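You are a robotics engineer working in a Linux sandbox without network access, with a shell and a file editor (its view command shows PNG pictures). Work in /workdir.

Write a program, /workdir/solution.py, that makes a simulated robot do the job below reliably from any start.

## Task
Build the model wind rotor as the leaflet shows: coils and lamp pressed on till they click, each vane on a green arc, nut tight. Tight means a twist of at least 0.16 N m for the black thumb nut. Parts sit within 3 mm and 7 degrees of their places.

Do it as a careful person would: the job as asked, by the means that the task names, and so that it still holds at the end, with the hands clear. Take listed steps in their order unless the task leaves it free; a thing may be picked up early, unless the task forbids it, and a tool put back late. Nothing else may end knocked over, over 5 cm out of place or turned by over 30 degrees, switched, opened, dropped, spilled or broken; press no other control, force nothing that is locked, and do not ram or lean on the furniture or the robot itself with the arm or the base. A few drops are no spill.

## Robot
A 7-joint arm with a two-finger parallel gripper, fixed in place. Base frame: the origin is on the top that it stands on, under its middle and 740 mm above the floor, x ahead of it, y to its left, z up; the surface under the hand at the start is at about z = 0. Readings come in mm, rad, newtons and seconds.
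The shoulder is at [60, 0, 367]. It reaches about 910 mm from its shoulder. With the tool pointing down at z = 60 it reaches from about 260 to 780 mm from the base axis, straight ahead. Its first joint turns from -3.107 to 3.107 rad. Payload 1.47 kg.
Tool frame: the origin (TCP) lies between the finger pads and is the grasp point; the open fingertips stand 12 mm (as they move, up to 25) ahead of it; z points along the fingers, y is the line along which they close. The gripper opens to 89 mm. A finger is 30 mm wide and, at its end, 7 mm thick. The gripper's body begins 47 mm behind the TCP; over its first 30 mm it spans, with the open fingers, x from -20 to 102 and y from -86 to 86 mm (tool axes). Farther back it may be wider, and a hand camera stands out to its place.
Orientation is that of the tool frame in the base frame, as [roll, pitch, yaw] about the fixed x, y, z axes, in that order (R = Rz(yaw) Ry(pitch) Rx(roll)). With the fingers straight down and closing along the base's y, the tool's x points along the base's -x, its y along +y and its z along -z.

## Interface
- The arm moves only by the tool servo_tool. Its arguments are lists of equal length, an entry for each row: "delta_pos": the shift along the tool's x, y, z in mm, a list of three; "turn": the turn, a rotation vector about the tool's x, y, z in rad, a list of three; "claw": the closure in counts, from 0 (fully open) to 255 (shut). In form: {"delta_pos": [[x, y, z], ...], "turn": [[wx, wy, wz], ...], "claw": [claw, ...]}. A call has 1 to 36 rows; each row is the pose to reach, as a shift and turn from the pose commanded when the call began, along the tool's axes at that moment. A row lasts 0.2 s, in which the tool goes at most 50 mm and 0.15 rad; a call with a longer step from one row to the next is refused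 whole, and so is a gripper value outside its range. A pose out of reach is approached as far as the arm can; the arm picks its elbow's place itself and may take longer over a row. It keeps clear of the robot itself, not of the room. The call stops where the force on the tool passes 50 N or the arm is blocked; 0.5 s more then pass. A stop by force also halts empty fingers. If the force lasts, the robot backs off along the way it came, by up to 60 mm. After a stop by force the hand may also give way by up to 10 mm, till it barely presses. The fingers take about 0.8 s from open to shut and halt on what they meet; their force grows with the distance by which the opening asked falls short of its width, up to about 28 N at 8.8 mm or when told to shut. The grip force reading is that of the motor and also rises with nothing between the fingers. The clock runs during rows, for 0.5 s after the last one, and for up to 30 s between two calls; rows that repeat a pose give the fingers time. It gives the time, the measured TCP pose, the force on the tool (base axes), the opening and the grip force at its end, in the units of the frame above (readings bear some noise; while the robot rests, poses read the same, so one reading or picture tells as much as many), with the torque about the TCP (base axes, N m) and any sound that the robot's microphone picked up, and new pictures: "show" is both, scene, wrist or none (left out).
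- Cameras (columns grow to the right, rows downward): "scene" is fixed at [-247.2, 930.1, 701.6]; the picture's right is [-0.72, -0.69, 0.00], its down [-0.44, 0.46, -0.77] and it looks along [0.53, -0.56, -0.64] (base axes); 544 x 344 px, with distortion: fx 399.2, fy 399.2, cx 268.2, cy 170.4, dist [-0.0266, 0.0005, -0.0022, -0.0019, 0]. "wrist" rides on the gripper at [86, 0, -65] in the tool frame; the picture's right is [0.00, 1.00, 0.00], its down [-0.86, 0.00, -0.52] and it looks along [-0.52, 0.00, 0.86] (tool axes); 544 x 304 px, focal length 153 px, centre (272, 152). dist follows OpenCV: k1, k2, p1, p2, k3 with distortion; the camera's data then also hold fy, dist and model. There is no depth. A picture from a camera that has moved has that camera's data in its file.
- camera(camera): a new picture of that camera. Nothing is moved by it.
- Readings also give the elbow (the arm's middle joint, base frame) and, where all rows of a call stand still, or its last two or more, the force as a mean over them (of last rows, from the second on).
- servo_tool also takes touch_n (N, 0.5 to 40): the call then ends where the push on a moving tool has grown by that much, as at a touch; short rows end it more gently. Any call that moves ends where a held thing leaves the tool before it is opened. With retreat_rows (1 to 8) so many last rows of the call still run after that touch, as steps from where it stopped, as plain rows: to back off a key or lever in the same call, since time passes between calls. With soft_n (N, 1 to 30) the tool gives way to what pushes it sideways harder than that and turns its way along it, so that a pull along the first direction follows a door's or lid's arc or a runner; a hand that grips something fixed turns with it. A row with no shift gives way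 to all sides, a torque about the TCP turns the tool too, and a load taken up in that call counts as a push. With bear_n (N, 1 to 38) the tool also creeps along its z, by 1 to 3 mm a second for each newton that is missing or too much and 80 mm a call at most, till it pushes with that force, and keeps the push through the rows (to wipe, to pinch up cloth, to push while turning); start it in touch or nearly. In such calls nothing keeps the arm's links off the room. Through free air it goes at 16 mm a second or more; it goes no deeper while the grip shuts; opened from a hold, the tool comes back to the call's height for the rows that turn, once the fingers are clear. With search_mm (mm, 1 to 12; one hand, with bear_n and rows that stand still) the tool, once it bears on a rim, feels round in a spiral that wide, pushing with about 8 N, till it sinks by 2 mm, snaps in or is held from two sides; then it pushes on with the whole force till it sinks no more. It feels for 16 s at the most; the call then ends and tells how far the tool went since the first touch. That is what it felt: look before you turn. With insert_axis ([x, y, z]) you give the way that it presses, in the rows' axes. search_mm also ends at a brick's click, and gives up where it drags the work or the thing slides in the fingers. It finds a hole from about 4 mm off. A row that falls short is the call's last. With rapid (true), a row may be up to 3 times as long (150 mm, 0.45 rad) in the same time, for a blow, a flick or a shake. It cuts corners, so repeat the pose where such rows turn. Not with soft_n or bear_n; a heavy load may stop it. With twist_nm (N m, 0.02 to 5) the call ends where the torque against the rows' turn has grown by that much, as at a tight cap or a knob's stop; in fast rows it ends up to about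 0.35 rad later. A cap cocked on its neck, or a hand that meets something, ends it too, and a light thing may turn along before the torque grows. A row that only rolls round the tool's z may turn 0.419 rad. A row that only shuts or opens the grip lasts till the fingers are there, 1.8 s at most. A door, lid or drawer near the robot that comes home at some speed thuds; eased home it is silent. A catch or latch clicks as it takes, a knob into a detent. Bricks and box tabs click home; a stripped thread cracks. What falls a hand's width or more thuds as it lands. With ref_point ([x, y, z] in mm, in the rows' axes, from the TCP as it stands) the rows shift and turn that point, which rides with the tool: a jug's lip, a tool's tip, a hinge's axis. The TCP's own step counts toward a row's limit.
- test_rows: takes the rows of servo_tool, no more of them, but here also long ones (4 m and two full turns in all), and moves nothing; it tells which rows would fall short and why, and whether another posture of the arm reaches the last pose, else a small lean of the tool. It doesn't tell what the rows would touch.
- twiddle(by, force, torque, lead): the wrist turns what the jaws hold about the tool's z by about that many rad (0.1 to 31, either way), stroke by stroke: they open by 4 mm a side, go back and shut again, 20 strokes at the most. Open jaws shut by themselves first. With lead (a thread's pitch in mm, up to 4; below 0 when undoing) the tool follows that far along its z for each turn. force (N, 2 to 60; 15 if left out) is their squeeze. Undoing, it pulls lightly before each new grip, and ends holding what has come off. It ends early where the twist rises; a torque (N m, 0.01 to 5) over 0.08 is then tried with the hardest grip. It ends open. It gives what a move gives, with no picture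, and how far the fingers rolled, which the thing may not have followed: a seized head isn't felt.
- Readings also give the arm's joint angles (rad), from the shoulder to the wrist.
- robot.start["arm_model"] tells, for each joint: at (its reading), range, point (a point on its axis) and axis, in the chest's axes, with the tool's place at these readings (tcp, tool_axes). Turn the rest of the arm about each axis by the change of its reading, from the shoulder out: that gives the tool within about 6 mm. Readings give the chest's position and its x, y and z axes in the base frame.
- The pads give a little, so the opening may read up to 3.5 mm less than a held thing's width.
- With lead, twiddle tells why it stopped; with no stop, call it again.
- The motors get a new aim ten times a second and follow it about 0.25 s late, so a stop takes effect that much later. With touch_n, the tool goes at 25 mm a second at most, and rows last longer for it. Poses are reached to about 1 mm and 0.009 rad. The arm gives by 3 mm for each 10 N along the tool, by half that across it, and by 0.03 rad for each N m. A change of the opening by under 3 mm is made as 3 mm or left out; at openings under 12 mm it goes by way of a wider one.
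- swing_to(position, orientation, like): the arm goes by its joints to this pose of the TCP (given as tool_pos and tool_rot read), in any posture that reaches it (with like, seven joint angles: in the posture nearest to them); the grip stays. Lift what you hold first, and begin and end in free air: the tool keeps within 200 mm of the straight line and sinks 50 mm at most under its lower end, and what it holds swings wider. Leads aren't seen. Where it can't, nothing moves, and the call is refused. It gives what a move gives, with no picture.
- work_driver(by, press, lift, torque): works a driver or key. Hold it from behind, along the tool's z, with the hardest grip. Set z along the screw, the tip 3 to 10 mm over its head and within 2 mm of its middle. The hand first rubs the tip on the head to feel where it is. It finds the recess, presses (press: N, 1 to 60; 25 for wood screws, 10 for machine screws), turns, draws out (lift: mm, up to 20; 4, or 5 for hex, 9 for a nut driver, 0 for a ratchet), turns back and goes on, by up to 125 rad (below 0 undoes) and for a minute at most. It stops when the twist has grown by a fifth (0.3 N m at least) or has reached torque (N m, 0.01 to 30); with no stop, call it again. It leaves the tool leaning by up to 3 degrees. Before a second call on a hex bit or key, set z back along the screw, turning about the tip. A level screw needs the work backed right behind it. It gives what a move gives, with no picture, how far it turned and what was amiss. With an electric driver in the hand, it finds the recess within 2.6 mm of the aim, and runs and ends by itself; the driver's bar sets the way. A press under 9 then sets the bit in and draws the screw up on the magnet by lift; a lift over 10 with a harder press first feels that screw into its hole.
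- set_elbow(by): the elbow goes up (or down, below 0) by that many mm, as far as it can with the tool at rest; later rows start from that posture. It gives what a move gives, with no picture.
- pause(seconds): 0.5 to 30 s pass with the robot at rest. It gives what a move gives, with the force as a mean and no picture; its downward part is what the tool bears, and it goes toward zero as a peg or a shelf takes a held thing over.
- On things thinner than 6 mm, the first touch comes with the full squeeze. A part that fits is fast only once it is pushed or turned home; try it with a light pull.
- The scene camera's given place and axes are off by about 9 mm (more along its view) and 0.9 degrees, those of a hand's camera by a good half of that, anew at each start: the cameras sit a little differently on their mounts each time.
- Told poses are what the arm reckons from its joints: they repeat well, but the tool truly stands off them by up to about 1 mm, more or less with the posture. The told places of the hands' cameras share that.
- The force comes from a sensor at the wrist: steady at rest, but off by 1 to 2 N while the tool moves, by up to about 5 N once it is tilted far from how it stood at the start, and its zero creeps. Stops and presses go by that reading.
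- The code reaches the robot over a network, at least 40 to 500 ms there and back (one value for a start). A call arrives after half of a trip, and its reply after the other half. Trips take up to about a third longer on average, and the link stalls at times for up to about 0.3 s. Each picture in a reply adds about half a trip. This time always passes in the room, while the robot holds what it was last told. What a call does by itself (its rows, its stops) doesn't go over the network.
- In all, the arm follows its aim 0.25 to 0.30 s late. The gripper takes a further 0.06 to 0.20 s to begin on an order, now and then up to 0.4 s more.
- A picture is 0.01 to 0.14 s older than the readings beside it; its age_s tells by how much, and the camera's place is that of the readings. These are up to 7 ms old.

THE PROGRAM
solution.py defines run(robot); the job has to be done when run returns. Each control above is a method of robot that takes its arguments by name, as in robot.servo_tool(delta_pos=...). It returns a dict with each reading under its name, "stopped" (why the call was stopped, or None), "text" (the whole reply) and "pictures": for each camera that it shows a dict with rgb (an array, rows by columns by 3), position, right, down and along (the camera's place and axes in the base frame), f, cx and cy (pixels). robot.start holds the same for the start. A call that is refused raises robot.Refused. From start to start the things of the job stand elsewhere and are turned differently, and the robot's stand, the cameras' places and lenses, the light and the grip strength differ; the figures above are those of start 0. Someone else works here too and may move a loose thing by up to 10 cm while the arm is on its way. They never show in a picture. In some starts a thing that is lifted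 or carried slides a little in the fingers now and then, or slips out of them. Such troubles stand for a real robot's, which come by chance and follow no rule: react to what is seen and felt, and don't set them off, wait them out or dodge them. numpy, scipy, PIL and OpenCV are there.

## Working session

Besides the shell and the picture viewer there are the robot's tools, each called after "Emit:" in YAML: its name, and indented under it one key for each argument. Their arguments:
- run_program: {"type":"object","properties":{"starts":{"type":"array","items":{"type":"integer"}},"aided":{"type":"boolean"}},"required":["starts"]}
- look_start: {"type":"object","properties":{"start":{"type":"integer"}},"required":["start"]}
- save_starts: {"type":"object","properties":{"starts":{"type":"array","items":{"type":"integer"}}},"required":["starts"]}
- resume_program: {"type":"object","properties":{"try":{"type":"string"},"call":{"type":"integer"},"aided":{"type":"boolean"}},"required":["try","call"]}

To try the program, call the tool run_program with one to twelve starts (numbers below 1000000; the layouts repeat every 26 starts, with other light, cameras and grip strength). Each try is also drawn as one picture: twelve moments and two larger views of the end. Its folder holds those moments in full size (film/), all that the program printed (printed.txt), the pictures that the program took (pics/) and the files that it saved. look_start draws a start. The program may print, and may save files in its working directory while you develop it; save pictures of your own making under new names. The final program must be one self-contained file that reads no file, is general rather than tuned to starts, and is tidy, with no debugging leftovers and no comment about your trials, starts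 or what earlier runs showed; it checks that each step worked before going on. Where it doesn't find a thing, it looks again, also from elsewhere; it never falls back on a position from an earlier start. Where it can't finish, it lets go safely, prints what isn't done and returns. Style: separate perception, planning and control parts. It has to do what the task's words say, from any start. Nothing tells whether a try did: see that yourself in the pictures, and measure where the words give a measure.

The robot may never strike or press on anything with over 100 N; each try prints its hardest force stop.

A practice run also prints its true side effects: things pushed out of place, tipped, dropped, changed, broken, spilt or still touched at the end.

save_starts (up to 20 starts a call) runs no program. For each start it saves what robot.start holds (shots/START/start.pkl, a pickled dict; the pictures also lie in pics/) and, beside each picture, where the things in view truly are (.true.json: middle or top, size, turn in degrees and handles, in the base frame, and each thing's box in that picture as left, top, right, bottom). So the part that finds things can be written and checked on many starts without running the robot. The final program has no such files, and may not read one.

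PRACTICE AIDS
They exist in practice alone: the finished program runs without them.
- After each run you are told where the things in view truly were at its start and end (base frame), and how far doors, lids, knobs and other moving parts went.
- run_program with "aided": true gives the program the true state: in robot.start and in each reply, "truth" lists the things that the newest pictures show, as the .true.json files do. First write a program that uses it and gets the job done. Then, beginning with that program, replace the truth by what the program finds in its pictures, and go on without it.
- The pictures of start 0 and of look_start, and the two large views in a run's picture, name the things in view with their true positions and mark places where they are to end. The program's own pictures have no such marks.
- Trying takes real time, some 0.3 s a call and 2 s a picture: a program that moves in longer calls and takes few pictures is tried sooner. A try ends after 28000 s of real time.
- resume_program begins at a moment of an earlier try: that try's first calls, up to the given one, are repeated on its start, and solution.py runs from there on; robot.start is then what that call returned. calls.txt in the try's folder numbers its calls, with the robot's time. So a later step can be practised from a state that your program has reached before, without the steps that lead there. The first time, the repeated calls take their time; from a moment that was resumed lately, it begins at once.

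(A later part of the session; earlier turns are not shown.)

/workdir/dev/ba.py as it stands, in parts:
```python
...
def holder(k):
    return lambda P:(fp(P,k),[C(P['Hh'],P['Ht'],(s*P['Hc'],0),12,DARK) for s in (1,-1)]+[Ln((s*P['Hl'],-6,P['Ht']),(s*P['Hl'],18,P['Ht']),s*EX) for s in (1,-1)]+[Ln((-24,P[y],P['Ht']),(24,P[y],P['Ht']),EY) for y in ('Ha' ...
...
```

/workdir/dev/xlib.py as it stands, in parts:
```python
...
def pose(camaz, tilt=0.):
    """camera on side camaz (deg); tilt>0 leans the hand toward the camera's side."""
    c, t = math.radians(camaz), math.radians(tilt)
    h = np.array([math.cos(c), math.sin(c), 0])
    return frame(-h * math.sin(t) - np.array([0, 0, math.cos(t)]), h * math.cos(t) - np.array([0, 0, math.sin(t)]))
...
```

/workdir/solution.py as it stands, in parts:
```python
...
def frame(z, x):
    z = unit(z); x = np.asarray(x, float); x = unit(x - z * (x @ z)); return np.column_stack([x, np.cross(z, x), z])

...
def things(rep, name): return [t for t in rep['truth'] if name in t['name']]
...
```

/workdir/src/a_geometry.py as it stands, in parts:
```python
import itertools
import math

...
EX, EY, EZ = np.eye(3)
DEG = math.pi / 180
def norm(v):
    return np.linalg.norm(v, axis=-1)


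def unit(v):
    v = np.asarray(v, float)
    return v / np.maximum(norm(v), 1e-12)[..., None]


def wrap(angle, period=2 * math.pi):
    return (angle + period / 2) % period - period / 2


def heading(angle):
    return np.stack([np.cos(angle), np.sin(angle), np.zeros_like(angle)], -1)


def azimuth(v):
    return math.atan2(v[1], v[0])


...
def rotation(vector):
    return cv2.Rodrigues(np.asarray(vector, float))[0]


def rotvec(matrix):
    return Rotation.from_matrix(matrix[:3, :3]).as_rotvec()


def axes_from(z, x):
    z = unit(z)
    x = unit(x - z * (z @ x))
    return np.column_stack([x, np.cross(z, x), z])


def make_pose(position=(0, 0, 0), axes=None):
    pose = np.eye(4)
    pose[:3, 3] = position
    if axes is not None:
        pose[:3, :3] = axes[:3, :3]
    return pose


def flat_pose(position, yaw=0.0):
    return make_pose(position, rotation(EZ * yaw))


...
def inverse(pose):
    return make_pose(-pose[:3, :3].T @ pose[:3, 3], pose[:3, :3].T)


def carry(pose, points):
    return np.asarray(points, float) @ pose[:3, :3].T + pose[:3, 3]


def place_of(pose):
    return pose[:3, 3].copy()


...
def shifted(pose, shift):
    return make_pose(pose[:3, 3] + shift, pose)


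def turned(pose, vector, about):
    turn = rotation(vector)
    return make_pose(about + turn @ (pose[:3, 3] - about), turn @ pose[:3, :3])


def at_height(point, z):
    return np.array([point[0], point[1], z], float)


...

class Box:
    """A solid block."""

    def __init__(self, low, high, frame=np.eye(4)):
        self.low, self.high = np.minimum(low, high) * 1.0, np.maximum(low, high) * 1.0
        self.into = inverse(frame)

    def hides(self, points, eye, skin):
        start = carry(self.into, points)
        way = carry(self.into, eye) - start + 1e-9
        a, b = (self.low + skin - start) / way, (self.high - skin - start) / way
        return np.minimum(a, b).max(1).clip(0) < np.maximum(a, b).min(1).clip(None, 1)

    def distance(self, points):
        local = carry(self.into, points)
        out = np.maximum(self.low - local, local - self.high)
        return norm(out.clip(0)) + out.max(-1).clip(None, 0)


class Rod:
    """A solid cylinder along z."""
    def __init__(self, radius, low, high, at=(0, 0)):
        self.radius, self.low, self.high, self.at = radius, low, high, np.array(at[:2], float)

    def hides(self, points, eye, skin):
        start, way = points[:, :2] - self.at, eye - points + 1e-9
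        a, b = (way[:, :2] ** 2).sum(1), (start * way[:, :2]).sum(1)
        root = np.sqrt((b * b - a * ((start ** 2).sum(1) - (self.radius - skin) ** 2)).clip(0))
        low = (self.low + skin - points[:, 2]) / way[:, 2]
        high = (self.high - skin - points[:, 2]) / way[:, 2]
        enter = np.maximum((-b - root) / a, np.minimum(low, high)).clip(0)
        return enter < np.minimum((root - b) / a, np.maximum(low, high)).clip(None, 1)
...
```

Emit:
run_program:
  starts: [10]
  aided: true

```text
start 10: the program crashed; ended at 15 s after 11 calls; force stops 0; side effects: rotor lamp is still touched; picture: runs/010_start10/film.png
truly, at the start (base frame, mm): rotor base middle [273.0, 132.0, 92.0], turned -86.0 degrees; brass bearing middle [274.0, 559.0, 17.0], turned -16.0 degrees; black magnet disc middle [287.0, -227.0, 20.0], turned -89.0 degrees; white rotor plate middle [209.0, -105.0, 15.0], turned -89.0 degrees; green rotor plate middle [361.0, -103.0, 15.0], turned -89.0 degrees; spacer tube middle [427.0, -250.0, 41.0], turned 142.0 degrees; red collar middle [263.0, 496.0, 11.0], turned 166.0 degrees; rotor vane middle [393.0, 601.0, 17.0], turned 32.0 degrees; rotor vane middle [422.0, 336.0, 18.0], turned 90.0 degrees; rotor vane middle [374.0, 433.0, 20.0], turned -150.0 degrees; rotor vane middle [353.0, 299.0, 15.0], turned -108.0 degrees; copper coil middle [227.0, 559.0, 15.0], turned -2.0 degrees; copper coil middle [96.0, 476.0, 9.0], turned -55.0 degrees; copper coil middle [204.0, 405.0, 15.0], turned -91.0 degrees; copper coil middle [62.0, 343.0, 9.0], turned -55.0 degrees; yellow signal lamp middle [235.0, 266.0, 10.0], turned -118.0 degrees
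truly, at the end (base frame, mm): rotor base middle [273.0, 132.0, 92.0], turned -86.0 degrees; brass bearing middle [274.0, 559.0, 17.0], turned -16.0 degrees; black magnet disc middle [287.0, -227.0, 20.0], turned -89.0 degrees; white rotor plate middle [209.0, -105.0, 15.0], turned -89.0 degrees; green rotor plate middle [361.0, -103.0, 15.0], turned -89.0 degrees; spacer tube middle [427.0, -250.0, 41.0], turned 142.0 degrees; red collar middle [263.0, 496.0, 11.0], turned 166.0 degrees; rotor vane middle [393.0, 601.0, 17.0], turned 32.0 degrees; rotor vane middle [422.0, 336.0, 18.0], turned 90.0 degrees; rotor vane middle [374.0, 433.0, 20.0], turned -150.0 degrees; rotor vane middle [353.0, 299.0, 15.0], turned -108.0 degrees; copper coil middle [227.0, 559.0, 15.0], turned -2.0 degrees; copper coil middle [96.0, 476.0, 9.0], turned -55.0 degrees; copper coil middle [204.0, 405.0, 15.0], turned -91.0 degrees; copper coil middle [62.0, 343.0, 9.0], turned -55.0 degrees; yellow signal lamp middle [234.0, 264.0, 241.0], turned -118.0 degrees
': 0, 'foot_top_z': [6.0, 24.0]}, {'name': 'green rotor plate', 'centre': [361.0, -103.0, 15.0], 'size': [144.0, 144.0, 18.0], 'yaw': -89.0, 'tilt': 0, 'foot_top_z': [6.0, 24.0]}, {'name': 'spacer tube', 'centre': [427.0, -250.0, 41.0], 'size': [18.0, 18.0, 71.0], 'yaw': 142.0, 'tilt': 0, 'foot_top_z': [6.0, 77.0]}, {'name': 'red collar', 'centre': [263.0, 496.0, 11.0], 'size': [22.0, 22.0, 9.0], 'yaw': 166.0, 'tilt': 0, 'foot_top_z': [6.0, 15.0]}, {'name': 'rotor vane', 'centre': [393.0, 601.0, 17.0], 'size': [44.0, 20.0, 97.0], 'yaw': 32.0, 'tilt': 82, 'foot_top_z': [-1.0, 35.0]}, {'name': 'rotor vane', 'centre': [422.0, 336.0, 18.0], 'size': [44.0, 20.0, 97.0], 'yaw': 90.0, 'tilt': 89, 'foot_top_z': [6.0, 29.0]}, {'name': 'rotor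 vane', 'centre': [374.0, 433.0, 20.0], 'size': [44.0, 20.0, 97.0], 'yaw': -150.0, 'tilt': 87, 'foot_top_z': [-1.0, 40.0]}, {'name': 'rotor vane', 'centre': [353.0, 299.0, 15.0], 'size': [44.0, 20.0, 97.0], 'yaw': -108.0, 'tilt': 90, 'foot_top_z': [-1.0, 31.0]}, {'name': 'copper coil', 'centre': [227.0, 559.0, 15.0], 'size': [26.0, 26.0, 18.0], 'yaw': -2.0, 'tilt': 0, 'foot_top_z': [6.0, 24.0]}, {'name': 'copper coil', 'centre': [96.0, 476.0, 9.0], 'size': [26.0, 26.0, 18.0], 'yaw': -55.0, 'tilt': 0, 'foot_top_z': [0.0, 18.0]}, {'name': 'copper coil', 'centre': [204.0, 405.0, 15.0], 'size': [26.0, 26.0, 18.0], 'yaw': -91.0, 'tilt': 0, 'foot_top_z': [6.0, 24.0]}, {'name': 'copper coil', 'centre': [62.0, 343.0, 9.0], 'size': [26.0, 26.0, 18.0], 'yaw': -55.0, 'tilt': 0, 'foot_top_z': [0.0, 18.0]}, {'name': 'yellow signal lamp', 'centre': [235.0, 266.0, 10.0], 'size': [22.0, 22.0, 33.0], 'yaw': -118.0, 'tilt': 94, 'foot_top_z': [-5.0, 25.0]}], 'pictures': {}}
lamp 0.0
  low [0.5 0.3 0.9] [-1.5, -0.7, 0.1] 33.1 
  grip [0.4 0.2 0.8] [-1.3, -0.7, 0.0] 20.4 
refused it found no way there; nothing moved
Traceback (most recent call last):
  File "solution.py", line 191, in run
    lamp(a); near(a)
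    ~~~~^^^
  File "solution.py", line 147, in lamp
    travel(a, p, R); a.go(p + Z * 90, R); assert not lower(a, p + Z * 18, R, 6); a.snap('lamp_over'); lower(a, p + Z * 4, R)
    ~~~~~~^^^^^^^^^
  File "solution.py", line 103, in travel
    assert swing(a, [p[0], p[1], z], R)
           ~~~~~^^^^^^^^^^^^^^^^^^^^^^^
AssertionError
```

```bash
cd /workdir && head -2 runs/010_start10/printed.txt | sed "s/'truth'.*//" | cut -c1-1200
```

```text
{'stopped': None, 'text': 'would fall short: row 2 (row 2: the arm is stretched; short by 544.0 mm and 0.0 rad; no clear posture reaches the last pose from here)', 'would fall short': 'row 2 (row 2: the arm is stretched; short by 544.0 mm and 0.0 rad; no clear posture reaches the last pose from here)', 
{'stopped': None, 'text': 'every row is in reach', 'every row is in reach': '', 
```

```bash
cd /workdir
cat > dev/truth.py <<'E'
import json,glob,numpy as np
def truth(s):
    out=[]
    for f in sorted(glob.glob(f'/workdir/shots/{s%26}/pics/*.true.json')):
        d=json.load(open(f)); d=d['things'] if isinstance(d,dict) else d
        for t in d:
            if not any(t['name']==o['name'] and t['centre']==o['centre'] for o in out): out.append(t)
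    return out
E
python3 -c "
import sys; sys.path.insert(0,'dev')
from truth import *
import pickle
for s in range(26):
    T=truth(s); f=lambda n:[(int(np.hypot(t['centre'][0]-60,t['centre'][1])),int(np.degrees(np.arctan2(t['centre'][1],t['centre'][0]-60)))) for t in T if n in t['name']]
    st=pickle.load(open(f'shots/{s}/start.pkl','rb'))
    print(s,'base',f('base'),'w',f('white'),'g',f('green'),'d',f('disc'),'t',f('tube'),'v',[r for r,a in f('vane')],'l',f('lamp'), np.round(st['joint angles'],1)[[0,2,4,6]])
"
```

```text
0 base [(377, 45)] w [(165, 9)] g [(316, 6)] d [(261, -20)] t [(364, -21)] v [763, 558, 836, 708] l [(529, 64)] [ 1.1  0.1  0.  -1.9]
1 base [(249, 2)] w [(279, -52)] g [(394, -35)] d [(423, -55)] t [(497, -41)] v [559, 495, 593, 306] l [(377, 31)] [ 0.9  0.1  0.1 -2.1]
2 base [(298, 2)] w [(265, -50)] g [(395, -36)] d [(403, -57)] t [(511, -48)] v [569, 364, 559, 358] l [(453, 40)] [ 1.3 -1.1 -0.6 -2.6]
3 base [(291, 6)] w [(300, -55)] g [(403, -36)] d [(444, -55)] t [(506, -41)] v [578, 307, 551, 408] l [(255, 44)] [ 0.5  0.1 -0.  -2.5]
4 base [(304, -45)] w [(281, -97)] g [(384, -78)] d [(426, -97)] t [(498, -91)] v [609, 367, 617, 522] l [(252, 0)] [ 1.5 -1.1 -0.7 -2.4]
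5 base [(242, 9)] w [(240, -63)] g [(342, -41)] d [] t [(456, -45)] v [407, 475, 516, 428] l [(306, 49)] [ 0.8  0.1  0.  -2.2]
6 base [(342, -4)] w [(180, -51)] g [(331, -46)] d [(299, -72)] t [] v [659, 554, 797, 625] l [(562, 16)] [ 1.3 -0.8 -0.4 -2.4]
7 base [(254, 19)] w [(217, -45)] g [(348, -29)] d [(356, -53)] t [(487, -46)] v [569, 441, 673, 324] l [(395, 15)] [ 0.5  0.1 -0.  -2.5]
8 base [(383, -58)] w [(222, -103)] g [(370, -97)] d [(343, -120)] t [(474, -116)] v [778, 565, 817, 602] l [(487, -30)] [ 1.6 -1.2 -0.6 -2.4]
9 base [(291, 11)] w [(240, -54)] g [(344, -32)] d [(384, -54)] t [(474, -42)] v [661, 459, 595, 395] l [(292, 52)] [ 0.8  0.1  0.  -2.3]
10 base [(250, 31)] w [(182, -35)] g [(318, -18)] d [(321, -45)] t [(444, -34)] v [687, 493, 534, 418] l [(318, 56)] [ 0.5  0.1  0.  -2.6]
11 base [(310, -35)] w [(274, -94)] g [(382, -75)] d [(419, -95)] t [(489, -85)] v [543, 353, 616, 460] l [(367, -11)] [-1.   0.5  0.1  2.6]
12 base [(314, 24)] w [(213, -48)] g [(322, -25)] d [(357, -49)] t [(433, -41)] v [588, 402, 685, 251] l [(512, 57)] [ 0.6  0.1 -0.  -2.4]
13 base [(257, 16)] w [(210, -31)] g [(348, -18)] d [(345, -42)] t [(482, -39)] v [612, 468, 663, 439] l [(504, 41)] [ 0.7  0.1 -0.  -2.4]
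14 base [(309, 14)] w [(215, -42)] g [(351, -28)] d [(352, -51)] t [(462, -41)] v [643, 434, 497, 380] l [] [ 0.3  0.3 -0.  -2.5]
15 base [(316, 41)] w [(175, -22)] g [(321, -12)] d [(304, -38)] t [(420, -35)] v [705, 474, 662, 614] l [(456, 56)] [ 1.3 -0.8 -0.4 -2.4]
16 base [(204, 15)] w [(233, -68)] g [(316, -41)] d [] t [(462, -43)] v [555, 283, 482, 453] l [(298, 58)] [ 0.9  0.1  0.  -2.2]
17 base [(324, 14)] w [(214, -47)] g [(322, -24)] d [(359, -48)] t [(440, -37)] v [591, 539, 652, 392] l [(435, 30)] [ 0.6  0.1 -0.  -2.4]
18 base [(299, 21)] w [(253, -52)] g [(363, -32)] d [(398, -54)] t [(481, -41)] v [615, 433, 593, 394] l [(463, 46)] [ 0.8  0.1  0.  -2.3]
19 base [(301, -34)] w [(275, -92)] g [(404, -78)] d [(414, -98)] t [(540, -91)] v [605, 480, 631, 357] l [(280, -3)] [-0.9 -0.   0.   2.2]
20 base [(271, 21)] w [(249, -57)] g [(336, -32)] d [(392, -53)] t [(463, -40)] v [593, 523, 608, 380] l [(536, 46)] [ 1.5 -1.2 -0.7 -2.5]
21 base [(274, 11)] w [(240, -41)] g [(367, -25)] d [(380, -47)] t [(493, -47)] v [585, 376, 646, 388] l [(396, 47)] [ 1.4  0.1 -0.  -1.7]
22 base [(294, 21)] w [(244, -51)] g [(370, -35)] d [(385, -57)] t [(466, -46)] v [619, 408, 527, 425] l [(389, 51)] [ 0.8  0.1  0.1 -2.2]
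23 base [(294, 17)] w [(256, -55)] g [(350, -32)] d [(401, -52)] t [(502, -43)] v [620, 429, 532, 358] l [(397, 54)] [ 0.6  0.1 -0.  -2.4]
24 base [(299, -22)] w [(256, -97)] g [(360, -76)] d [(400, -97)] t [(481, -87)] v [660, 429, 591, 452] l [(426, 6)] [ 1.4 -1.1 -0.6 -2.6]
25 base [(259, -37)] w [(409, -69)] g [(482, -52)] d [(551, -66)] t [(621, -59)] v [429, 236, 451, 459] l [(421, 27)] [ 0.9  0.1 -0.  -2.2]
```

```bash
cd /workdir && python3 - <<'E'
s=open('src/a_geometry.py').read()
s=s.replace("import itertools\n","import functools\nimport itertools\n")
s=s.replace('''class Box:
    """A solid block."""
''','''def blend(a, b, share):
    turn = rotation(rotvec(b[:3, :3] @ a[:3, :3].T) * share)
    return make_pose(a[:3, 3] + (b[:3, 3] - a[:3, 3]) * share, turn @ a[:3, :3])


def difference(a, b):
    """How far apart two poses are, in mm and in rad."""
    return norm(a[:3, 3] - b[:3, 3]), math.acos(np.clip(((a[:3, :3] * b[:3, :3]).sum() - 1) / 2, -1, 1))


def steps(a, b, length, turn):
    """Poses on the straight way from a to b, without a."""
    shift, angle = difference(a, b)
    count = max(1, math.ceil(max(shift / length, angle / turn)))
    return [blend(a, b, (k + 1) / count) for k in range(count)]


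class Box:
    """A solid block."""
''')
s=s.replace('''        self.into = inverse(frame)
''','''        self.frame, self.into = frame, inverse(frame)

    def skeleton(self):
        ends, points = list(zip(self.low, self.high)), []
        for axis, (low, high) in enumerate(ends):
            along = np.linspace(low, high, min(10, 2 + int((high - low) / 6)))
            points += itertools.product(*ends[:axis], along, *ends[axis + 1:])
        return carry(self.frame, np.unique(points, axis=0))
''')
s=s.replace('''np.array(at[:2], float)

    def hides(self, points, eye, skin):
        start, way = points''','''np.array(at[:2], float)

    def skeleton(self):
        around = np.linspace(0, 2 * math.pi, int(np.clip(self.radius, 3, 32)), endpoint=False)
        levels = np.linspace(self.low, self.high, min(20, 2 + int((self.high - self.low) / 10)))
        return np.concatenate([heading(around) * self.radius + at_height(self.at, z) for z in levels])

    def hides(self, points, eye, skin):
        start, way = points''')
open('src/a_geometry.py','w').write(s)
E
cat > src/d_planning.py <<'E'


# ======================================================================================
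# Planning: the arm's postures, free room and routes
# ======================================================================================

SHOULDER = np.array([60.0, 0.0, 367.0])
UPPER_ARM, FOREARM, WRIST = np.array([[52.5, 0, 293], [-77.5, 0, 342.5], [-76, 0, 247]])
LOWEST_JOINTS = np.array([-2.9, -1.5, -1, 0.62, -1.5, -1.55, -2.92])
HIGHEST_JOINTS = np.array([2.9, 1.9, 1, 3.155, 1.5, 2.95, 2.92])


def arm_chain(joints):
    """The elbow, the wrist and the tool's pose at these joint angles."""
    turns = [rotation(axis * angle) for axis, angle in zip((EZ, EY, EZ, EY, EZ, EY, EZ), joints)]
    upper = turns[0] @ turns[1] @ turns[2]
    fore = upper @ turns[3]
    last = fore @ turns[4] @ turns[5]
    elbow = SHOULDER + upper @ UPPER_ARM
    wrist = elbow + fore @ FOREARM
    return elbow, wrist, make_pose(wrist + last @ WRIST, last @ turns[6] * [-1, -1, 1])


def posture(pose):
    """The joint angles, elbow up and wrist unflipped, that give the tool this pose; else None."""
    x, y, z, tcp = pose[:3].T
    roll = np.linspace(-math.pi, math.pi, 121)
    offset = np.outer(np.cos(roll), x) - np.outer(np.sin(roll), y)
    wrist = tcp - WRIST[2] * z + WRIST[0] * offset - SHOULDER
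    upper, fore, span = norm(UPPER_ARM), norm(FOREARM), norm(wrist)
    swing, slope = np.arctan2(wrist[:, 1], wrist[:, 0]), np.arccos(wrist[:, 2] / span)
    at_shoulder = np.arccos(((upper ** 2 + span ** 2 - fore ** 2) / (2 * upper * span)).clip(-1, 1))
    at_wrist = np.arccos(((fore ** 2 + span ** 2 - upper ** 2) / (2 * fore * span)).clip(-1, 1))
    lift = slope - at_shoulder - math.atan2(UPPER_ARM[0], UPPER_ARM[2])
    pitch = slope + at_wrist - math.atan2(FOREARM[0], FOREARM[2])
    along = heading(swing) * np.sin(pitch)[:, None] + np.outer(np.cos(pitch), EZ)
    side, hinge = heading(swing + math.pi / 2), np.cross(offset, z)
    twist = np.arctan2((hinge * np.cross(along, side)).sum(1), (hinge * side).sum(1))
    bend = np.arctan2((offset * along).sum(1), along @ z)
    joints = np.column_stack([swing, lift, 0 * roll, pitch - lift, twist, bend, roll])
    misfit = (along * hinge).sum(1)
    roots = np.flatnonzero(misfit[:-1] * misfit[1:] <= 0)
    if not len(roots):
        return None
    k = roots[np.abs(twist[roots]).argmin()]
    found = joints[k] + (joints[k + 1] - joints[k]) * misfit[k] / (misfit[k] - misfit[k + 1] + 1e-15)
    return found if np.all((found > LOWEST_JOINTS) & (found < HIGHEST_JOINTS)) else None
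E
python3 - <<'E'
import sys,pickle,time; sys.path.insert(0,'/workdir/src')
exec(open('/workdir/src/a_geometry.py').read()+open('/workdir/src/d_planning.py').read())
np.set_printoptions(precision=2,suppress=True,linewidth=170)
for run in ('006','008','009'):
  L=pickle.load(open(f'/workdir/runs/{run}_start10/log.pkl','rb'))
  for l in L[::6]:
    T=make_pose(l['p'],l['R']); q=posture(T)
    print(np.array(l['q']),q,np.array(difference(arm_chain(l['q'])[2],T)),None if q is None else np.array(difference(arm_chain(q)[2],T)))
for s in (2,6,11,25):
    st=pickle.load(open(f'/workdir/shots/{s}/start.pkl','rb')); print(st['tool_pos'],st['joint angles'],arm_chain(st['joint angles'])[0],st['chest position'])
t=time.time(); [posture(T) for i in range(100)]; print((time.time()-t)*10,'ms')
E
```

```text
[-0.5  -0.54 -0.04  2.73 -0.02  0.95 -0.52] [-0.54 -0.54  0.    2.74  0.    0.95 -0.54] [0.29 0.  ] [0.09 0.  ]
[-0.59  0.19 -0.01  2.73  0.33  0.72  0.14] [-0.6   0.19  0.    2.73  0.33  0.72  0.14] [0.3 0. ] [0.08 0.  ]
[-0.87  0.48 -0.03  2.22  0.23  1.04  0.14] [-0.91  0.48  0.    2.22  0.21  1.03  0.15] [0.68 0.  ] [0.02 0.  ]
[-0.59  0.2  -0.02  2.54  0.02  0.41 -0.1 ] [-0.61  0.19  0.    2.53  0.01  0.41 -0.1 ] [0.72 0.  ] [0.04 0.  ]
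[ 0.56 -0.69  0.01  2.87  0.01  0.96 -0.48] [ 0.57 -0.69  0.    2.87 -0.    0.96 -0.48] [0.45 0.  ] [0.05 0.  ]
[ 0.8   0.17  0.01  2.77 -0.44  0.34 -0.5 ] [ 0.82  0.17  0.    2.77 -0.43  0.34 -0.51] [0.51 0.  ] [0.06 0.  ]
[ 1.14  0.27  0.04  2.79 -0.11  0.09  0.94] [1.21 0.26 0.   2.79 0.02 0.09 0.85] [0.15 0.  ] [0.03 0.  ]
[0.62 0.35 0.06 2.53 0.86 0.73 0.38] [0.68 0.35 0.   2.53 0.88 0.75 0.37] [0.96 0.  ] [0.01 0.  ]
[ 1.06  0.37 -0.03  2.44 -1.31  0.61 -0.58] [ 1.04  0.37  0.    2.44 -1.31  0.62 -0.58] [0.99 0.  ] [0.05 0.  ]
[ 1.27  0.7   0.    1.91 -0.01  0.54  1.8 ] [1.28 0.7  0.   1.91 0.   0.54 1.79] [0.27 0.  ] [0.06 0.  ]
[ 1.47  0.79 -0.04  1.75 -0.92  0.89 -0.82] [ 1.43  0.79  0.    1.74 -0.95  0.91 -0.81] [1.03 0.  ] [0.09 0.  ]
[ 1.03  0.36  0.04  2.56 -0.07  0.22  1.14] [ 1.08  0.36  0.    2.56 -0.01  0.22  1.09] [0.77 0.  ] [0.04 0.  ]
[ 1.21  0.48  0.02  2.21 -0.01  0.62  0.02] [1.23 0.48 0.   2.21 0.   0.62 0.01] [0.57 0.  ] [0.03 0.  ]
[ 0.59  0.19  0.02  2.72 -0.13  0.41 -0.13] [ 0.61  0.19  0.    2.72 -0.12  0.41 -0.13] [0.34 0.  ] [0.08 0.  ]
[1.18 0.79 0.06 1.66 0.18 0.76 1.07] [1.23 0.79 0.   1.66 0.24 0.77 1.04] [0.68 0.  ] [0.04 0.  ]
[ 0.43 -0.27 -0.    2.61  0.14  1.17  0.28] [ 0.43 -0.26  0.    2.6   0.15  1.17  0.28] [0.99 0.  ] [0.08 0.  ]
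[ 0.43 -0.27 -0.01  2.59  0.14  1.18  0.28] [ 0.43 -0.27  0.    2.59  0.14  1.18  0.28] [0.28 0.  ] [0.07 0.  ]
[ 0.43 -0.26 -0.01  2.6   0.14  1.18  0.28] [ 0.43 -0.26  0.    2.59  0.14  1.18  0.28] [0.32 0.  ] [0.07 0.  ]
[ 0.41 -0.34  0.01  2.54  0.14  1.3   0.29] [ 0.42 -0.34  0.    2.54  0.14  1.3   0.29] [0.56 0.  ] [0.07 0.  ]
[ 1.19  0.57  0.04  2.01 -0.03  0.91  0.03] [1.23 0.57 0.   2.01 0.   0.91 0.01] [0.64 0.  ] [0.03 0.  ]
[ 0.63  0.28  0.01  2.57 -0.12  0.64 -0.11] [ 0.64  0.28  0.    2.57 -0.12  0.64 -0.11] [0.46 0.  ] [0.03 0.  ]
[ 0.8   0.06  0.05  2.87 -0.83  0.46 -0.45] [ 0.85  0.06  0.    2.87 -0.82  0.46 -0.46] [0.83 0.  ] [0.08 0.  ]
[444.0, -13.4, 332.3] [1.279, -0.728, -1.073, 2.276, -0.648, 1.328, -2.627] [  53.48 -182.06  602.41] [-0.1, -0.1, 366.8]
[387.8, 146.9, 296.1] [1.278, -0.485, -0.787, 2.457, -0.386, 1.072, -2.396] [  65.64 -110.12  643.49] [0.1, -0.1, 367.1]
[431.0, -169.3, 345.2] [-0.956, -0.248, 0.487, 2.217, 0.126, 1.147, 2.609] [ 64.53  36.18 662.42] [-0.1, 0.1, 367.0]
[333.2, 404.7, 254.5] [0.871, 0.145, 0.108, 2.084, -0.019, 0.915, -2.15] [116.2   75.54 649.38] [-0.0, -0.1, 366.8]
0.14315366744995117 ms
```

```bash
cd /workdir && cat > src/b_parts.py <<'E'


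# ======================================================================================
# Models of the kit's parts, the furniture and the hand
# ======================================================================================

ANY, DARK, LIGHT, GREEN = range(4)  # what tells the inner side of an edge from the outer


class Edge:
    """A crease or a printed line: points, their tangents and the ways that lead outward."""

    def __init__(self, points, tangents, outward, cue):
        self.rows, self.cue = np.stack(np.broadcast_arrays(points, tangents, outward), 1), cue

    def seen_from(self, eye):
        return self.rows


class Flank:
    """The two outlines of a cylinder or cone, whose foot and head are given as (radius, z)."""

    def __init__(self, foot, head, at=(0, 0), cue=ANY, step=3.0):
        foot, head = np.array(foot, float), np.array(head, float)
        self.profile = foot + np.outer(shares(norm(head - foot) / step), head - foot)
        self.slope, self.at, self.cue = unit(head - foot), at_height(at, 0), cue

    def seen_from(self, eye):
        eye = eye - self.at
        (radius, z), (dr, dz) = self.profile[0], self.slope
        cosine = (radius * dz - (z - eye[2]) * dr) / (dz * max(norm(eye[:2]), 1e-6))
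        sides = [np.zeros((0, 3, 3))]
        for sign in (-1, 1) if abs(cosine) < 1 else ():
            out = heading(azimuth(eye) + sign * math.acos(cosine))
            points = self.at + np.outer(self.profile[:, 0], out) + np.outer(self.profile[:, 1], EZ)
            sides.append(np.stack(np.broadcast_arrays(points, out * dr + EZ * dz, out * dz - EZ * dr), 1))
        return np.concatenate(sides)


def shares(count):
    count = max(2, int(count))
    return (np.arange(count) + 0.5) / count


def circle(radius, z, at=(0, 0), cue=ANY):
    out = heading(2 * math.pi * shares(np.clip(2.4 * radius, 12, 72)))
    return Edge(out * radius + at_height(at, z), np.cross(EZ, out), out, cue)


def line(a, b, outward, cue=ANY):
    a, b = np.array(a, float), np.array(b, float)
    return Edge(a + np.outer(shares(min(norm(b - a) / 2.5, 30)), b - a), unit(b - a), outward, cue)


def rectangle(x, y, z, cue=ANY):
    return [edge for s in (1, -1) for edge in (line((s * x, 2 - y, z), (s * x, y - 2, z), s * EX, cue),
                                               line((2 - x, s * y, z), (x - 2, s * y, z), s * EY, cue))]


class Shape:
    """The solids that a thing is made of and the edges that it shows, in its own frame."""

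    def __init__(self, name, solids, edges=()):
        self.name, self.solids, self.edges = name, solids, edges
        self.points = np.concatenate([solid.skeleton() for solid in solids])
        self.bounds = Box(self.points.min(0), self.points.max(0))
        self.middle = (self.bounds.low + self.bounds.high) / 2
        self.size = norm(self.points - self.middle).max()
        self.radius, self.height = norm(self.points[:, :2]).max(), self.bounds.high[2]

    def hides(self, points, eye, skin=0.25):
        return np.any([solid.hides(points, eye, skin) for solid in self.solids], 0)

    def distance(self, points, limit):
        points = points[np.all((points > self.bounds.low - limit) & (points < self.bounds.high + limit), 1)]
        return min([limit] + [solid.distance(points).min() for solid in self.solids if len(points)])


class Thing:
    """A shape at a pose."""

    def __init__(self, shape, pose):
        self.shape, self.pose = shape, pose

    @property
    def middle(self):
        return carry(self.pose, self.shape.middle)

    @property
    def upright(self):
        return abs(self.pose[2, 2]) > 0.9

    def gap(self, other, limit):
        """The least distance to another thing, or the limit if that is less."""
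        mine = inverse(other.pose) @ self.pose
        if other.shape.bounds.distance(carry(mine, self.shape.middle)) > self.shape.size + limit:
            return limit
        limit = other.shape.distance(carry(mine, self.shape.points), limit)
        return self.shape.distance(carry(inverse(mine), other.shape.points), limit) if limit > 0 else limit


def ring(name, radius, height, bore):
    edges = [circle(radius, height), circle(bore, height), circle(radius, 0), circle(bore, 0),
             Flank((radius, 1), (radius, height - 1))]
    return Shape(name, [Rod(radius, 0, height)], edges)


def plate_holes():
    return [circle(3.15, PLATE, heading(k * math.pi / 2) * (SLOT + s * POST)) for k in range(4) for s in (1, -1)]


def base_shape():
    solids = [Box((-100, -75, 0), (100, 75, BASE_TOP)), Rod(3.8, BASE_TOP, SHAFT_TOP)]
    edges = rectangle(100, 75, BASE_TOP - 2) + [Flank((3.8, BASE_TOP + 3), (3.8, SHAFT_TOP - 3)), circle(3.1, SHAFT_TOP)]
    for pin in COIL_PINS + [LAMP_PIN]:
        solids.append(Rod(3, BASE_TOP, PIN_TOP, pin))
        edges.append(Flank((3.3, BASE_TOP + 1), (3.0, PIN_TOP - 3), pin))
    return Shape("base", solids, edges)


def vane_shape():
    bend, centre = 18.0, np.array([0, VANE_APEX - 18.0, 0])
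    solids = [Box((bend - 2.2, -4, -VANE_END), (bend - 0.3, 4, VANE_END), flat_pose(centre, math.pi / 2 + angle))
              for angle in np.linspace(-0.92, 0.92, 5)]
    edges = []
    for post in ((POST, 0), (-POST, 0)):
        solids += [Rod(POST_RADIUS, -VANE_END, VANE_END, post), Rod(2.7, -VANE_TIP, VANE_TIP, post)]
    return Shape("vane", solids, edges)


def board_shape(name, holders):
    x, y = 135, 155.3
    solids = [Box((-x, -y, 0), (x, y, BOARD_TOP))]
    for s in (1, -1):
        solids += [Box((s * x, -y, 0), (s * (x - 3.8), y, 10)), Box((-x, s * y, 0), (x, s * (y - 3.8), 10))]
    solids += [Box((-28.3, -10.2, -9), (28.3, 22.3, 0), make_pose(holder)) for holder in holders]
    holes = [circle(3.4, holder[2], holder + s * POST * EX, DARK) for holder in holders for s in (1, -1)]
    return Shape(name, solids, rectangle(x, y, 10) + holes)


def finger_tip(opening):
    """How far ahead of the TCP the fingers end."""
    return math.sqrt(55 ** 2 - (opening / 2 - 8.9) ** 2) - 29.5


@functools.lru_cache(maxsize=None)
def hand_shape(opening):
    half, tip = opening / 2, finger_tip(opening)
    solids = [Box((-20, -50, -125), (30, 50, -47)), Rod(44, -250, -125), Box((-57, -16, -116), (-20, 16, -80)),
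              Box((73, -15, -97), (102, 15, -69)), Box((30, -15, -130), (90, 15, -90))]
    for s in (1, -1):
        solids += [Box((-15, s * half, tip - 10), (15, s * (half + 7), tip)),
                   Box((-15, s * half, tip - 40), (15, s * (half + 13), tip - 10)),
                   Box((-15, s * (half + 2), tip - 58), (15, s * (half + 26), tip - 40)),
                   Box((-15, s * (half + 2), -95), (15, s * (half + 42), tip - 58))]
    return Shape("hand", solids)


BASE_TOP, PIN_TOP, SHAFT_TOP, BOARD_TOP, PLATE = 22.0, 35.0, 185.0, 6.0, 6.0
SLOT, POST, POST_RADIUS, VANE_APEX, VANE_END, VANE_TIP = 46.0, 17.0, 4.4, 15.2, 43.0, 48.6
COIL_PINS = [np.array([26.3 * a, 26.3 * b, BASE_TOP]) for a in (1, -1) for b in (1, -1)]
LAMP_PIN = np.array([80.6, -56.2, BASE_TOP])
HOLDERS = [np.array([x, y, 14.7]) for x in (60, -60) for y in (25, 95)]
LEAFLET_FACE = make_pose((0, 0, 5.7), rotation(EX * 60.3 * DEG))

BASE, VANE = base_shape(), vane_shape()
COIL, BEARING, TUBE = ring("coil", 12.9, 18, 4.9), ring("bearing", 10.8, 21, 4.75), ring("spacer tube", 8.8, 71, 4.5)
COLLAR, NUT = ring("collar", 10.8, 9, 4.7), ring("thumb nut", 14.8, 15, 4.25)
LAMP = Shape("lamp", [Rod(10.7, 0, 14.5), Rod(9.2, 14.5, 25.5), Rod(5.4, 25.5, 32)],
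             [circle(10.7, 0), circle(4, 0), circle(10.7, 14.5), circle(5.4, 32), Flank((10.7, 1), (10.7, 14)),
              Flank((9.6, 15.5), (9.2, 25.5)), Flank((9.2, 26), (5.4, 32))])
DISC = Shape("magnet disc", [Rod(52, 0, 8), Box((-11.1, -11.1, 8), (11.1, 11.1, 28))],
             [circle(52, 8), circle(4.2, 28)] + rectangle(11.1, 11.1, 28)
             + [circle(9.4, 8.6, heading((k + 0.5) * math.pi / 4) * 37) for k in range(8)])
WHITE_PLATE = Shape("white plate", [Rod(72, 0, PLATE), Box((-15.9, -15.9, PLATE), (15.9, 15.9, 18))],
                    [circle(72.3, PLATE)] + rectangle(15.9, 15.9, 18) + rectangle(11.4, 11.4, 18) + plate_holes())
GREEN_PLATE = Shape("green plate", [Rod(72, 0, PLATE), Rod(13.8, PLATE, 18)],
                    [circle(72, PLATE), circle(13.8, 18), circle(4.45, 18)] + plate_holes())
VANE_BOARD, DISC_BOARD = board_shape("vane board", HOLDERS), board_shape("disc board", [])
LEAFLET = Shape("leaflet", [Box((-211, -6, -6), (211, 301, 2), LEAFLET_FACE), Box((-900, 170, 0), (900, 300, 600))])
TABLE = Shape("table", [Box((-2000, -2000, -100), (2000, 2000, 0))])
STAND = Shape("robot's stand", [Box((-125, -125, 0), (145, 215, 100)), Rod(32, 100, 900, (-85, 170))])
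E
cat >> src/d_planning.py <<'E'


def strain(joints):
    """How awkward a posture is: 0 at ease, about 1 near a limit."""
    return (joints[4] / 1.3) ** 4 + (joints[6] / 2.9) ** 8 + max(0, 1.1 - joints[3]) + max(0, joints[3] - 2.95) * 4


class Scene:
    """What is known to stand on the table."""

    def __init__(self):
        self.table, self.stand = Thing(TABLE, np.eye(4)), Thing(STAND, np.eye(4))
        self.things = [self.table, self.stand]

    def all(self, *shapes):
        return [thing for thing in self.things if thing.shape in shapes]

    def room(self, body, limit, ignore=()):
        for thing in self.things:
            if limit > 0 and thing not in ignore:
                limit = body.gap(thing, limit)
        return limit

    def clearance(self, pose, opening, load=None, limit=30.0, ignore=()):
        """The free room round the hand, the arm and a load, which is a thing posed in the tool's frame."""
        joints = posture(pose)
        if joints is None:
            return -math.inf
        limit = self.room(Thing(hand_shape(round(opening)), pose), limit, ignore)
        if load:
            limit = self.room(Thing(load.shape, pose @ load.pose), limit, ignore)
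        elbow, wrist, _ = arm_chain(joints)
        bones = np.concatenate([np.linspace(elbow, wrist, 8), np.linspace(wrist, carry(pose, -WRIST[2] * EZ), 3)])
        tall = [thing for thing in self.things if thing.shape.height > 100]
        return min([limit] + [t.shape.distance(carry(inverse(t.pose), bones), 90) - ARM_RADIUS for t in tall])

    def is_free(self, poses, opening, load, margin, ignore=()):
        return all(self.clearance(pose, opening, load, margin, ignore) >= margin for pose in poses)

    def ascents(self, pose, opening, load):
        """The poses straight above this one to which the hand is free to rise."""
        margin = min(5.0, self.clearance(pose, opening, load) - 1)
        found = [pose]
        while found[-1][2, 3] < CEILING - 5:
            above = shifted(found[-1], EZ * min(45, CEILING - found[-1][2, 3]))
            if not self.is_free(steps(found[-1], above, 23, 1), opening, load, max(margin, 0.1)):
                break
            found.append(above)
        return [pose for pose in found if self.clearance(pose, opening, load, ROUTE_MARGIN) >= ROUTE_MARGIN]

    def routes(self, start, goal, opening, load=None):
        """Ways that rise, cross over by the joints and sink; the lowest come first."""
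        pairs = itertools.product(self.ascents(start, opening, load), self.ascents(goal, opening, load))
        for up, down in sorted(pairs, key=lambda pair: pair[0][2, 3] ** 2 + pair[1][2, 3] ** 2):
            first, last = posture(up), posture(down)
            joints = np.linspace(first, last, 2 + int(norm((last - first) * [1.5, 1.5, 1, 1, 1, 1, 0.6]) / 0.11))
            across = [arm_chain(angles)[2] for angles in joints[1:-1]]
            if self.is_free(across, opening, load, ROUTE_MARGIN):
                yield [up] + across + [down, goal]
E
sed -i 's/^HIGHEST_JOINTS = .*/&\nARM_RADIUS, CEILING, ROUTE_MARGIN = 58.0, 310.0, 22.0/' src/d_planning.py
cat > src/e_control.py <<'E'


# ======================================================================================
# Control
# ======================================================================================

class Setback(Exception):
    """A step did not work as planned."""


class Arm:
    """Turns poses in the base frame into the robot's rows, and keeps its latest readings."""

    def __init__(self, robot):
        self.robot, self.claw, self.sounds = robot, 0, []
        self.read(robot.start)
        self.aim = self.pose
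        if self.opening < 85: self.claw = 255 if robot.start["gripper_force"] > 10 else round(255 * (1 - self.opening / 90))  #DBG

    def read(self, reply):
        self.pose = make_pose(reply["tool_pos"], Rotation.from_euler("xyz", reply["tool_rot"]).as_matrix())
        self.force, self.torque = np.array(reply["ft_force"], float), np.array(reply["torque"], float)
        self.opening, self.joints = reply["opening"], np.array(reply["joint angles"])
        self.reply = reply
        self.sounds += [row for row in reply.get("text", "").splitlines() if row.startswith("heard")]
        DBG.reply(reply)  #DBG

    def act(self, control, **arguments):
        """Runs one of the robot's controls that leave the tool where they end."""
        self.read(getattr(self.robot, control)(**arguments))
        self.aim = self.pose

    def rows(self, poses):
        local = [inverse(self.aim) @ pose for pose in poses]
        return dict(delta_pos=[place_of(pose).tolist() for pose in local], turn=[rotvec(pose).tolist() for pose in local],
                    claw=[self.claw] * len(poses))

    def reaches(self, poses):
        return "would fall short" not in self.robot.test_rows(**self.rows(poses[::-1][::1 + len(poses) // 36][::-1]))

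    def send(self, poses, **options):
        """Makes one call and tells whether its rows ran to their end."""
        self.read(self.robot.servo_tool(**self.rows(poses), **options))
        done = not self.reply["stopped"] and "out of reach" not in self.reply["text"]
        if not done or "bear_n" in options or "soft_n" in options:
            self.aim = self.pose
        else:
            self.aim = blend(poses[-1], self.pose, 0.2 if norm(self.force) < 4 else 0)
        return done

    def follow(self, poses, speed=200.0, **options):
        """Goes through the poses and tells whether the tool got to the last."""
        rows = []
        for pose in poses:
            last = rows[-1] if rows else self.aim
            if pose is poses[-1] or max(np.divide(difference(last, pose), (1.5, 0.01))) > 1:
                rows += steps(last, pose, speed * 0.2, 0.12)
        while rows:
            count = len(list(itertools.takewhile(lambda row: difference(self.aim, row)[1] < 2.2, rows[:36])))
            if not self.send(rows[:count], **options):
                return False
            rows = rows[count:]
        return True

    def move(self, pose, speed=100.0):
        if not self.follow([pose], speed):
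            raise Setback("the arm was stopped on its way")

    def feel(self, pose, force=4.0, speed=25.0, **options):
        """Moves slowly, ending at a touch; tells whether the tool got there untouched."""
        return self.follow([pose], speed, touch_n=force, **options)

    def open_to(self, opening):
        claw = int(np.clip(round(255 * (1 - opening / 90)), 0, 255))
        if claw != self.claw:
            self.claw = claw
            self.send([self.aim])

    def swing(self, pose):
        angles = Rotation.from_matrix(pose[:3, :3]).as_euler("xyz")
        self.act("swing_to", position=place_of(pose).tolist(), orientation=angles.tolist(), like=posture(pose).tolist())

    def picture(self):
        reply = self.robot.camera(camera="wrist")
        DBG.picture(self, reply)  #DBG
        return reply["pictures"]["wrist"]
E
cat > src/dbg.py <<'E'


class DBG:  #DBG
    log, tag, time, truth = [], '', 0, None  #DBG
    @staticmethod  #DBG
    def reply(r):  #DBG
        keys = ('time', 'tool_', 'ft_', 'torque', 'opening', 'gripper_f', 'joint', 'elbow', 'chest', 'mean f', 'stops so')  #DBG
        DBG.time = r.get('time', 0)  #DBG
        extra = [l[:330] for l in r.get('text', '').split('\n') if l and not l.startswith(keys) and 'as was asked' not in l]  #DBG
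        if extra: print('      >', DBG.time, extra)  #DBG
    @staticmethod  #DBG
    def picture(arm, r):  #DBG
        pic = dict(r['pictures']['wrist']); DBG.truth = r.get('truth')  #DBG
        pic.update(tag=DBG.tag, pose=arm.pose, q=arm.joints, opening=arm.opening, truth=r.get('truth'), time=DBG.time); DBG.log.append(pic)  #DBG
    @staticmethod  #DBG
    def say(*a):  #DBG
        print('  ', DBG.time, '#%d' % len(DBG.log), *[np.round(x, 2) if isinstance(x, (float, np.ndarray, np.floating)) else x for x in a], flush=True)  #DBG
    @staticmethod  #DBG
    def save():  #DBG
        import pickle; pickle.dump(DBG.log, open('log.pkl', 'wb'))  #DBG
np.set_printoptions(precision=2, suppress=True, linewidth=170)  #DBG
E
cat > dev/x8.py <<'E'

def tool_down(position, camera_side, lean=0.0):
    side = heading(camera_side)
    return make_pose(position, axes_from(-side * math.sin(lean) - EZ * math.cos(lean), side))

def travel(arm, scene, goal):
    for route in itertools.islice(scene.routes(arm.aim, goal, arm.opening), 3):
        if arm.reaches(route):
            ok = arm.follow(route, 220)
            DBG.say('went', ok, arm.joints - posture(goal), place_of(arm.pose) - place_of(goal), rotvec(arm.pose @ inverse(goal)) / DEG)
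            return ok
        print('not reached')
    print('no route'); return False

def look(arm, scene, at, height, n, offset=45):
    out = azimuth(at - SHOULDER); c = []
    for a in np.arange(-150, 151, 30) * DEG:
        for lean in (0, 15 * DEG, 30 * DEG, -20 * DEG):
            T = tool_down(at + EZ * height - heading(out + a) * offset, out + a)
            T = turned(T, heading(out - math.pi / 2) * lean, at)
            q = posture(T)
            if q is not None: c.append((strain(q) + abs(lean) * 3, a, T))
    done = []
    for k in range(n):
        for s, a, T in sorted(c, key=lambda c: c[0] + .3 * abs(posture(c[2])[6] - arm.joints[6])):
            if all(abs(wrap(a - b)) > 80 * DEG for b in done) and scene.clearance(T, 89) > 24 and travel(arm, scene, T):
                done.append(a); arm.picture(); break

def run(robot):
    arm = Arm(robot); scene = Scene()
    try:
        DBG.tag = 'start'; arm.picture()
        side = math.copysign(math.pi / 2, -arm.joints[6])
        def post(a, r=400, z=300, side=side): return tool_down(at_height(SHOULDER + heading(a) * r, z), a + side)
        a0 = azimuth(place_of(arm.pose) - SHOULDER)
        print(arm.joints, posture(post(a0)))
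        arm.swing(post(a0)); DBG.say(arm.joints)
        DBG.tag = 'sweep'; seen = {}
        for a in np.arange(100, -126, -25) * DEG:
            travel(arm, scene, post(a + side * .1)); arm.picture()
            for t in DBG.truth: seen[t['name'], tuple(t['centre'])] = t
        shapes = dict(base=BASE, bearing=BEARING, disc=DISC, white=WHITE_PLATE, green=GREEN_PLATE, tube=TUBE)
        for t in seen.values():
            for k, s in shapes.items():
                if k in t['name']: scene.things.append(Thing(s, flat_pose(at_height(t['centre'], t['foot_top_z'][0]), t['yaw'] * DEG)))
        base = scene.all(BASE)[0]; g, w = [scene.all(s)[0].middle for s in (GREEN_PLATE, WHITE_PLATE)]
        room = round(azimuth(g - w) / (math.pi / 4)) * math.pi / 4
        scene.things.append(Thing(LEAFLET, flat_pose(place_of(base.pose) + heading(room) * 135, room - math.pi / 2)))
        for t in sorted(seen.values(), key=lambda t: azimuth(t['centre'] - SHOULDER)):
            DBG.tag = t['name']; at = at_height(t['centre'], min(t['foot_top_z'][1], 80)); print(t['name'], at)
            if 'green' in t['name']: look(arm, scene, at, 50, 3); look(arm, scene, at, 110, 2, -20)
            elif 'base' in t['name']: look(arm, scene, at, 150, 3)
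            else: look(arm, scene, at, 60, 2 if 'vane' in t['name'] or 'lamp' in t['name'] else 1)
    finally:
        DBG.save()
E
cat > build.sh <<'E'
#!/bin/bash
# build.sh dev/xN.py : experiment;  build.sh : debug build;  build.sh final
cd /workdir
L="src/a_geometry.py src/dbg.py src/b_parts.py $(ls src/c*.py 2>/dev/null) src/d_planning.py src/e_control.py"
if [ "$1" = final ]; then cat ${L/src\/dbg.py/} src/f_task.py | grep -v '#DBG' > solution.py
elif [ -n "$1" ]; then cat $L "$@" > solution.py
else cat $L src/f_task.py > solution.py; fi
python3 -c "import solution" && wc -l solution.py
E
chmod +x build.sh; ./build.sh dev/x8.py; python3 -c "
import sys; sys.path.insert(0,'dev')
from truth import *
for s in range(26):
    T=truth(s); f=lambda n:np.array([t['centre'] for t in T if n in t['name']][0]); d=f('green')-f('white'); print(s,int(np.degrees(np.arctan2(d[1],d[0]))),[t['yaw'] for t in T if 'plate' in t['name']],end=' | ')
"
```

```text
626 solution.py
0 2 [-87.0, -87.0] | 1 -2 [-92.0, -92.0] | 2 -11 [-102.0, -102.0] | 3 2 [-88.0, -88.0] | 4 -39 [-130.0, -130.0] | 5 -3 [-93.0, -93.0] | 6 -39 [-129.0, -129.0] | 7 -6 [-96.0, -96.0] | 8 -87 [-178.0, -178.0] | 9 4 [-86.0, -86.0] | 10 0 [-89.0, -89.0] | 11 -39 [-130.0, -130.0] | 12 7 [-82.0, -82.0] | 13 0 [-90.0, -90.0] | 14 -7 [-98.0, -98.0] | 15 0 [-90.0, -90.0] | 16 3 [-87.0, -87.0] | 17 9 [-80.0, -80.0] | 18 1 [-88.0, -88.0] | 19 -52 [-142.0, -142.0] | 20 10 [-79.0, -79.0] | 21 0 [-90.0, -90.0] | 22 -8 [-99.0, -99.0] | 23 9 [-81.0, -81.0] | 24 -39 [-130.0, -130.0] | 25 0 [-89.0, -89.0] | 
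```

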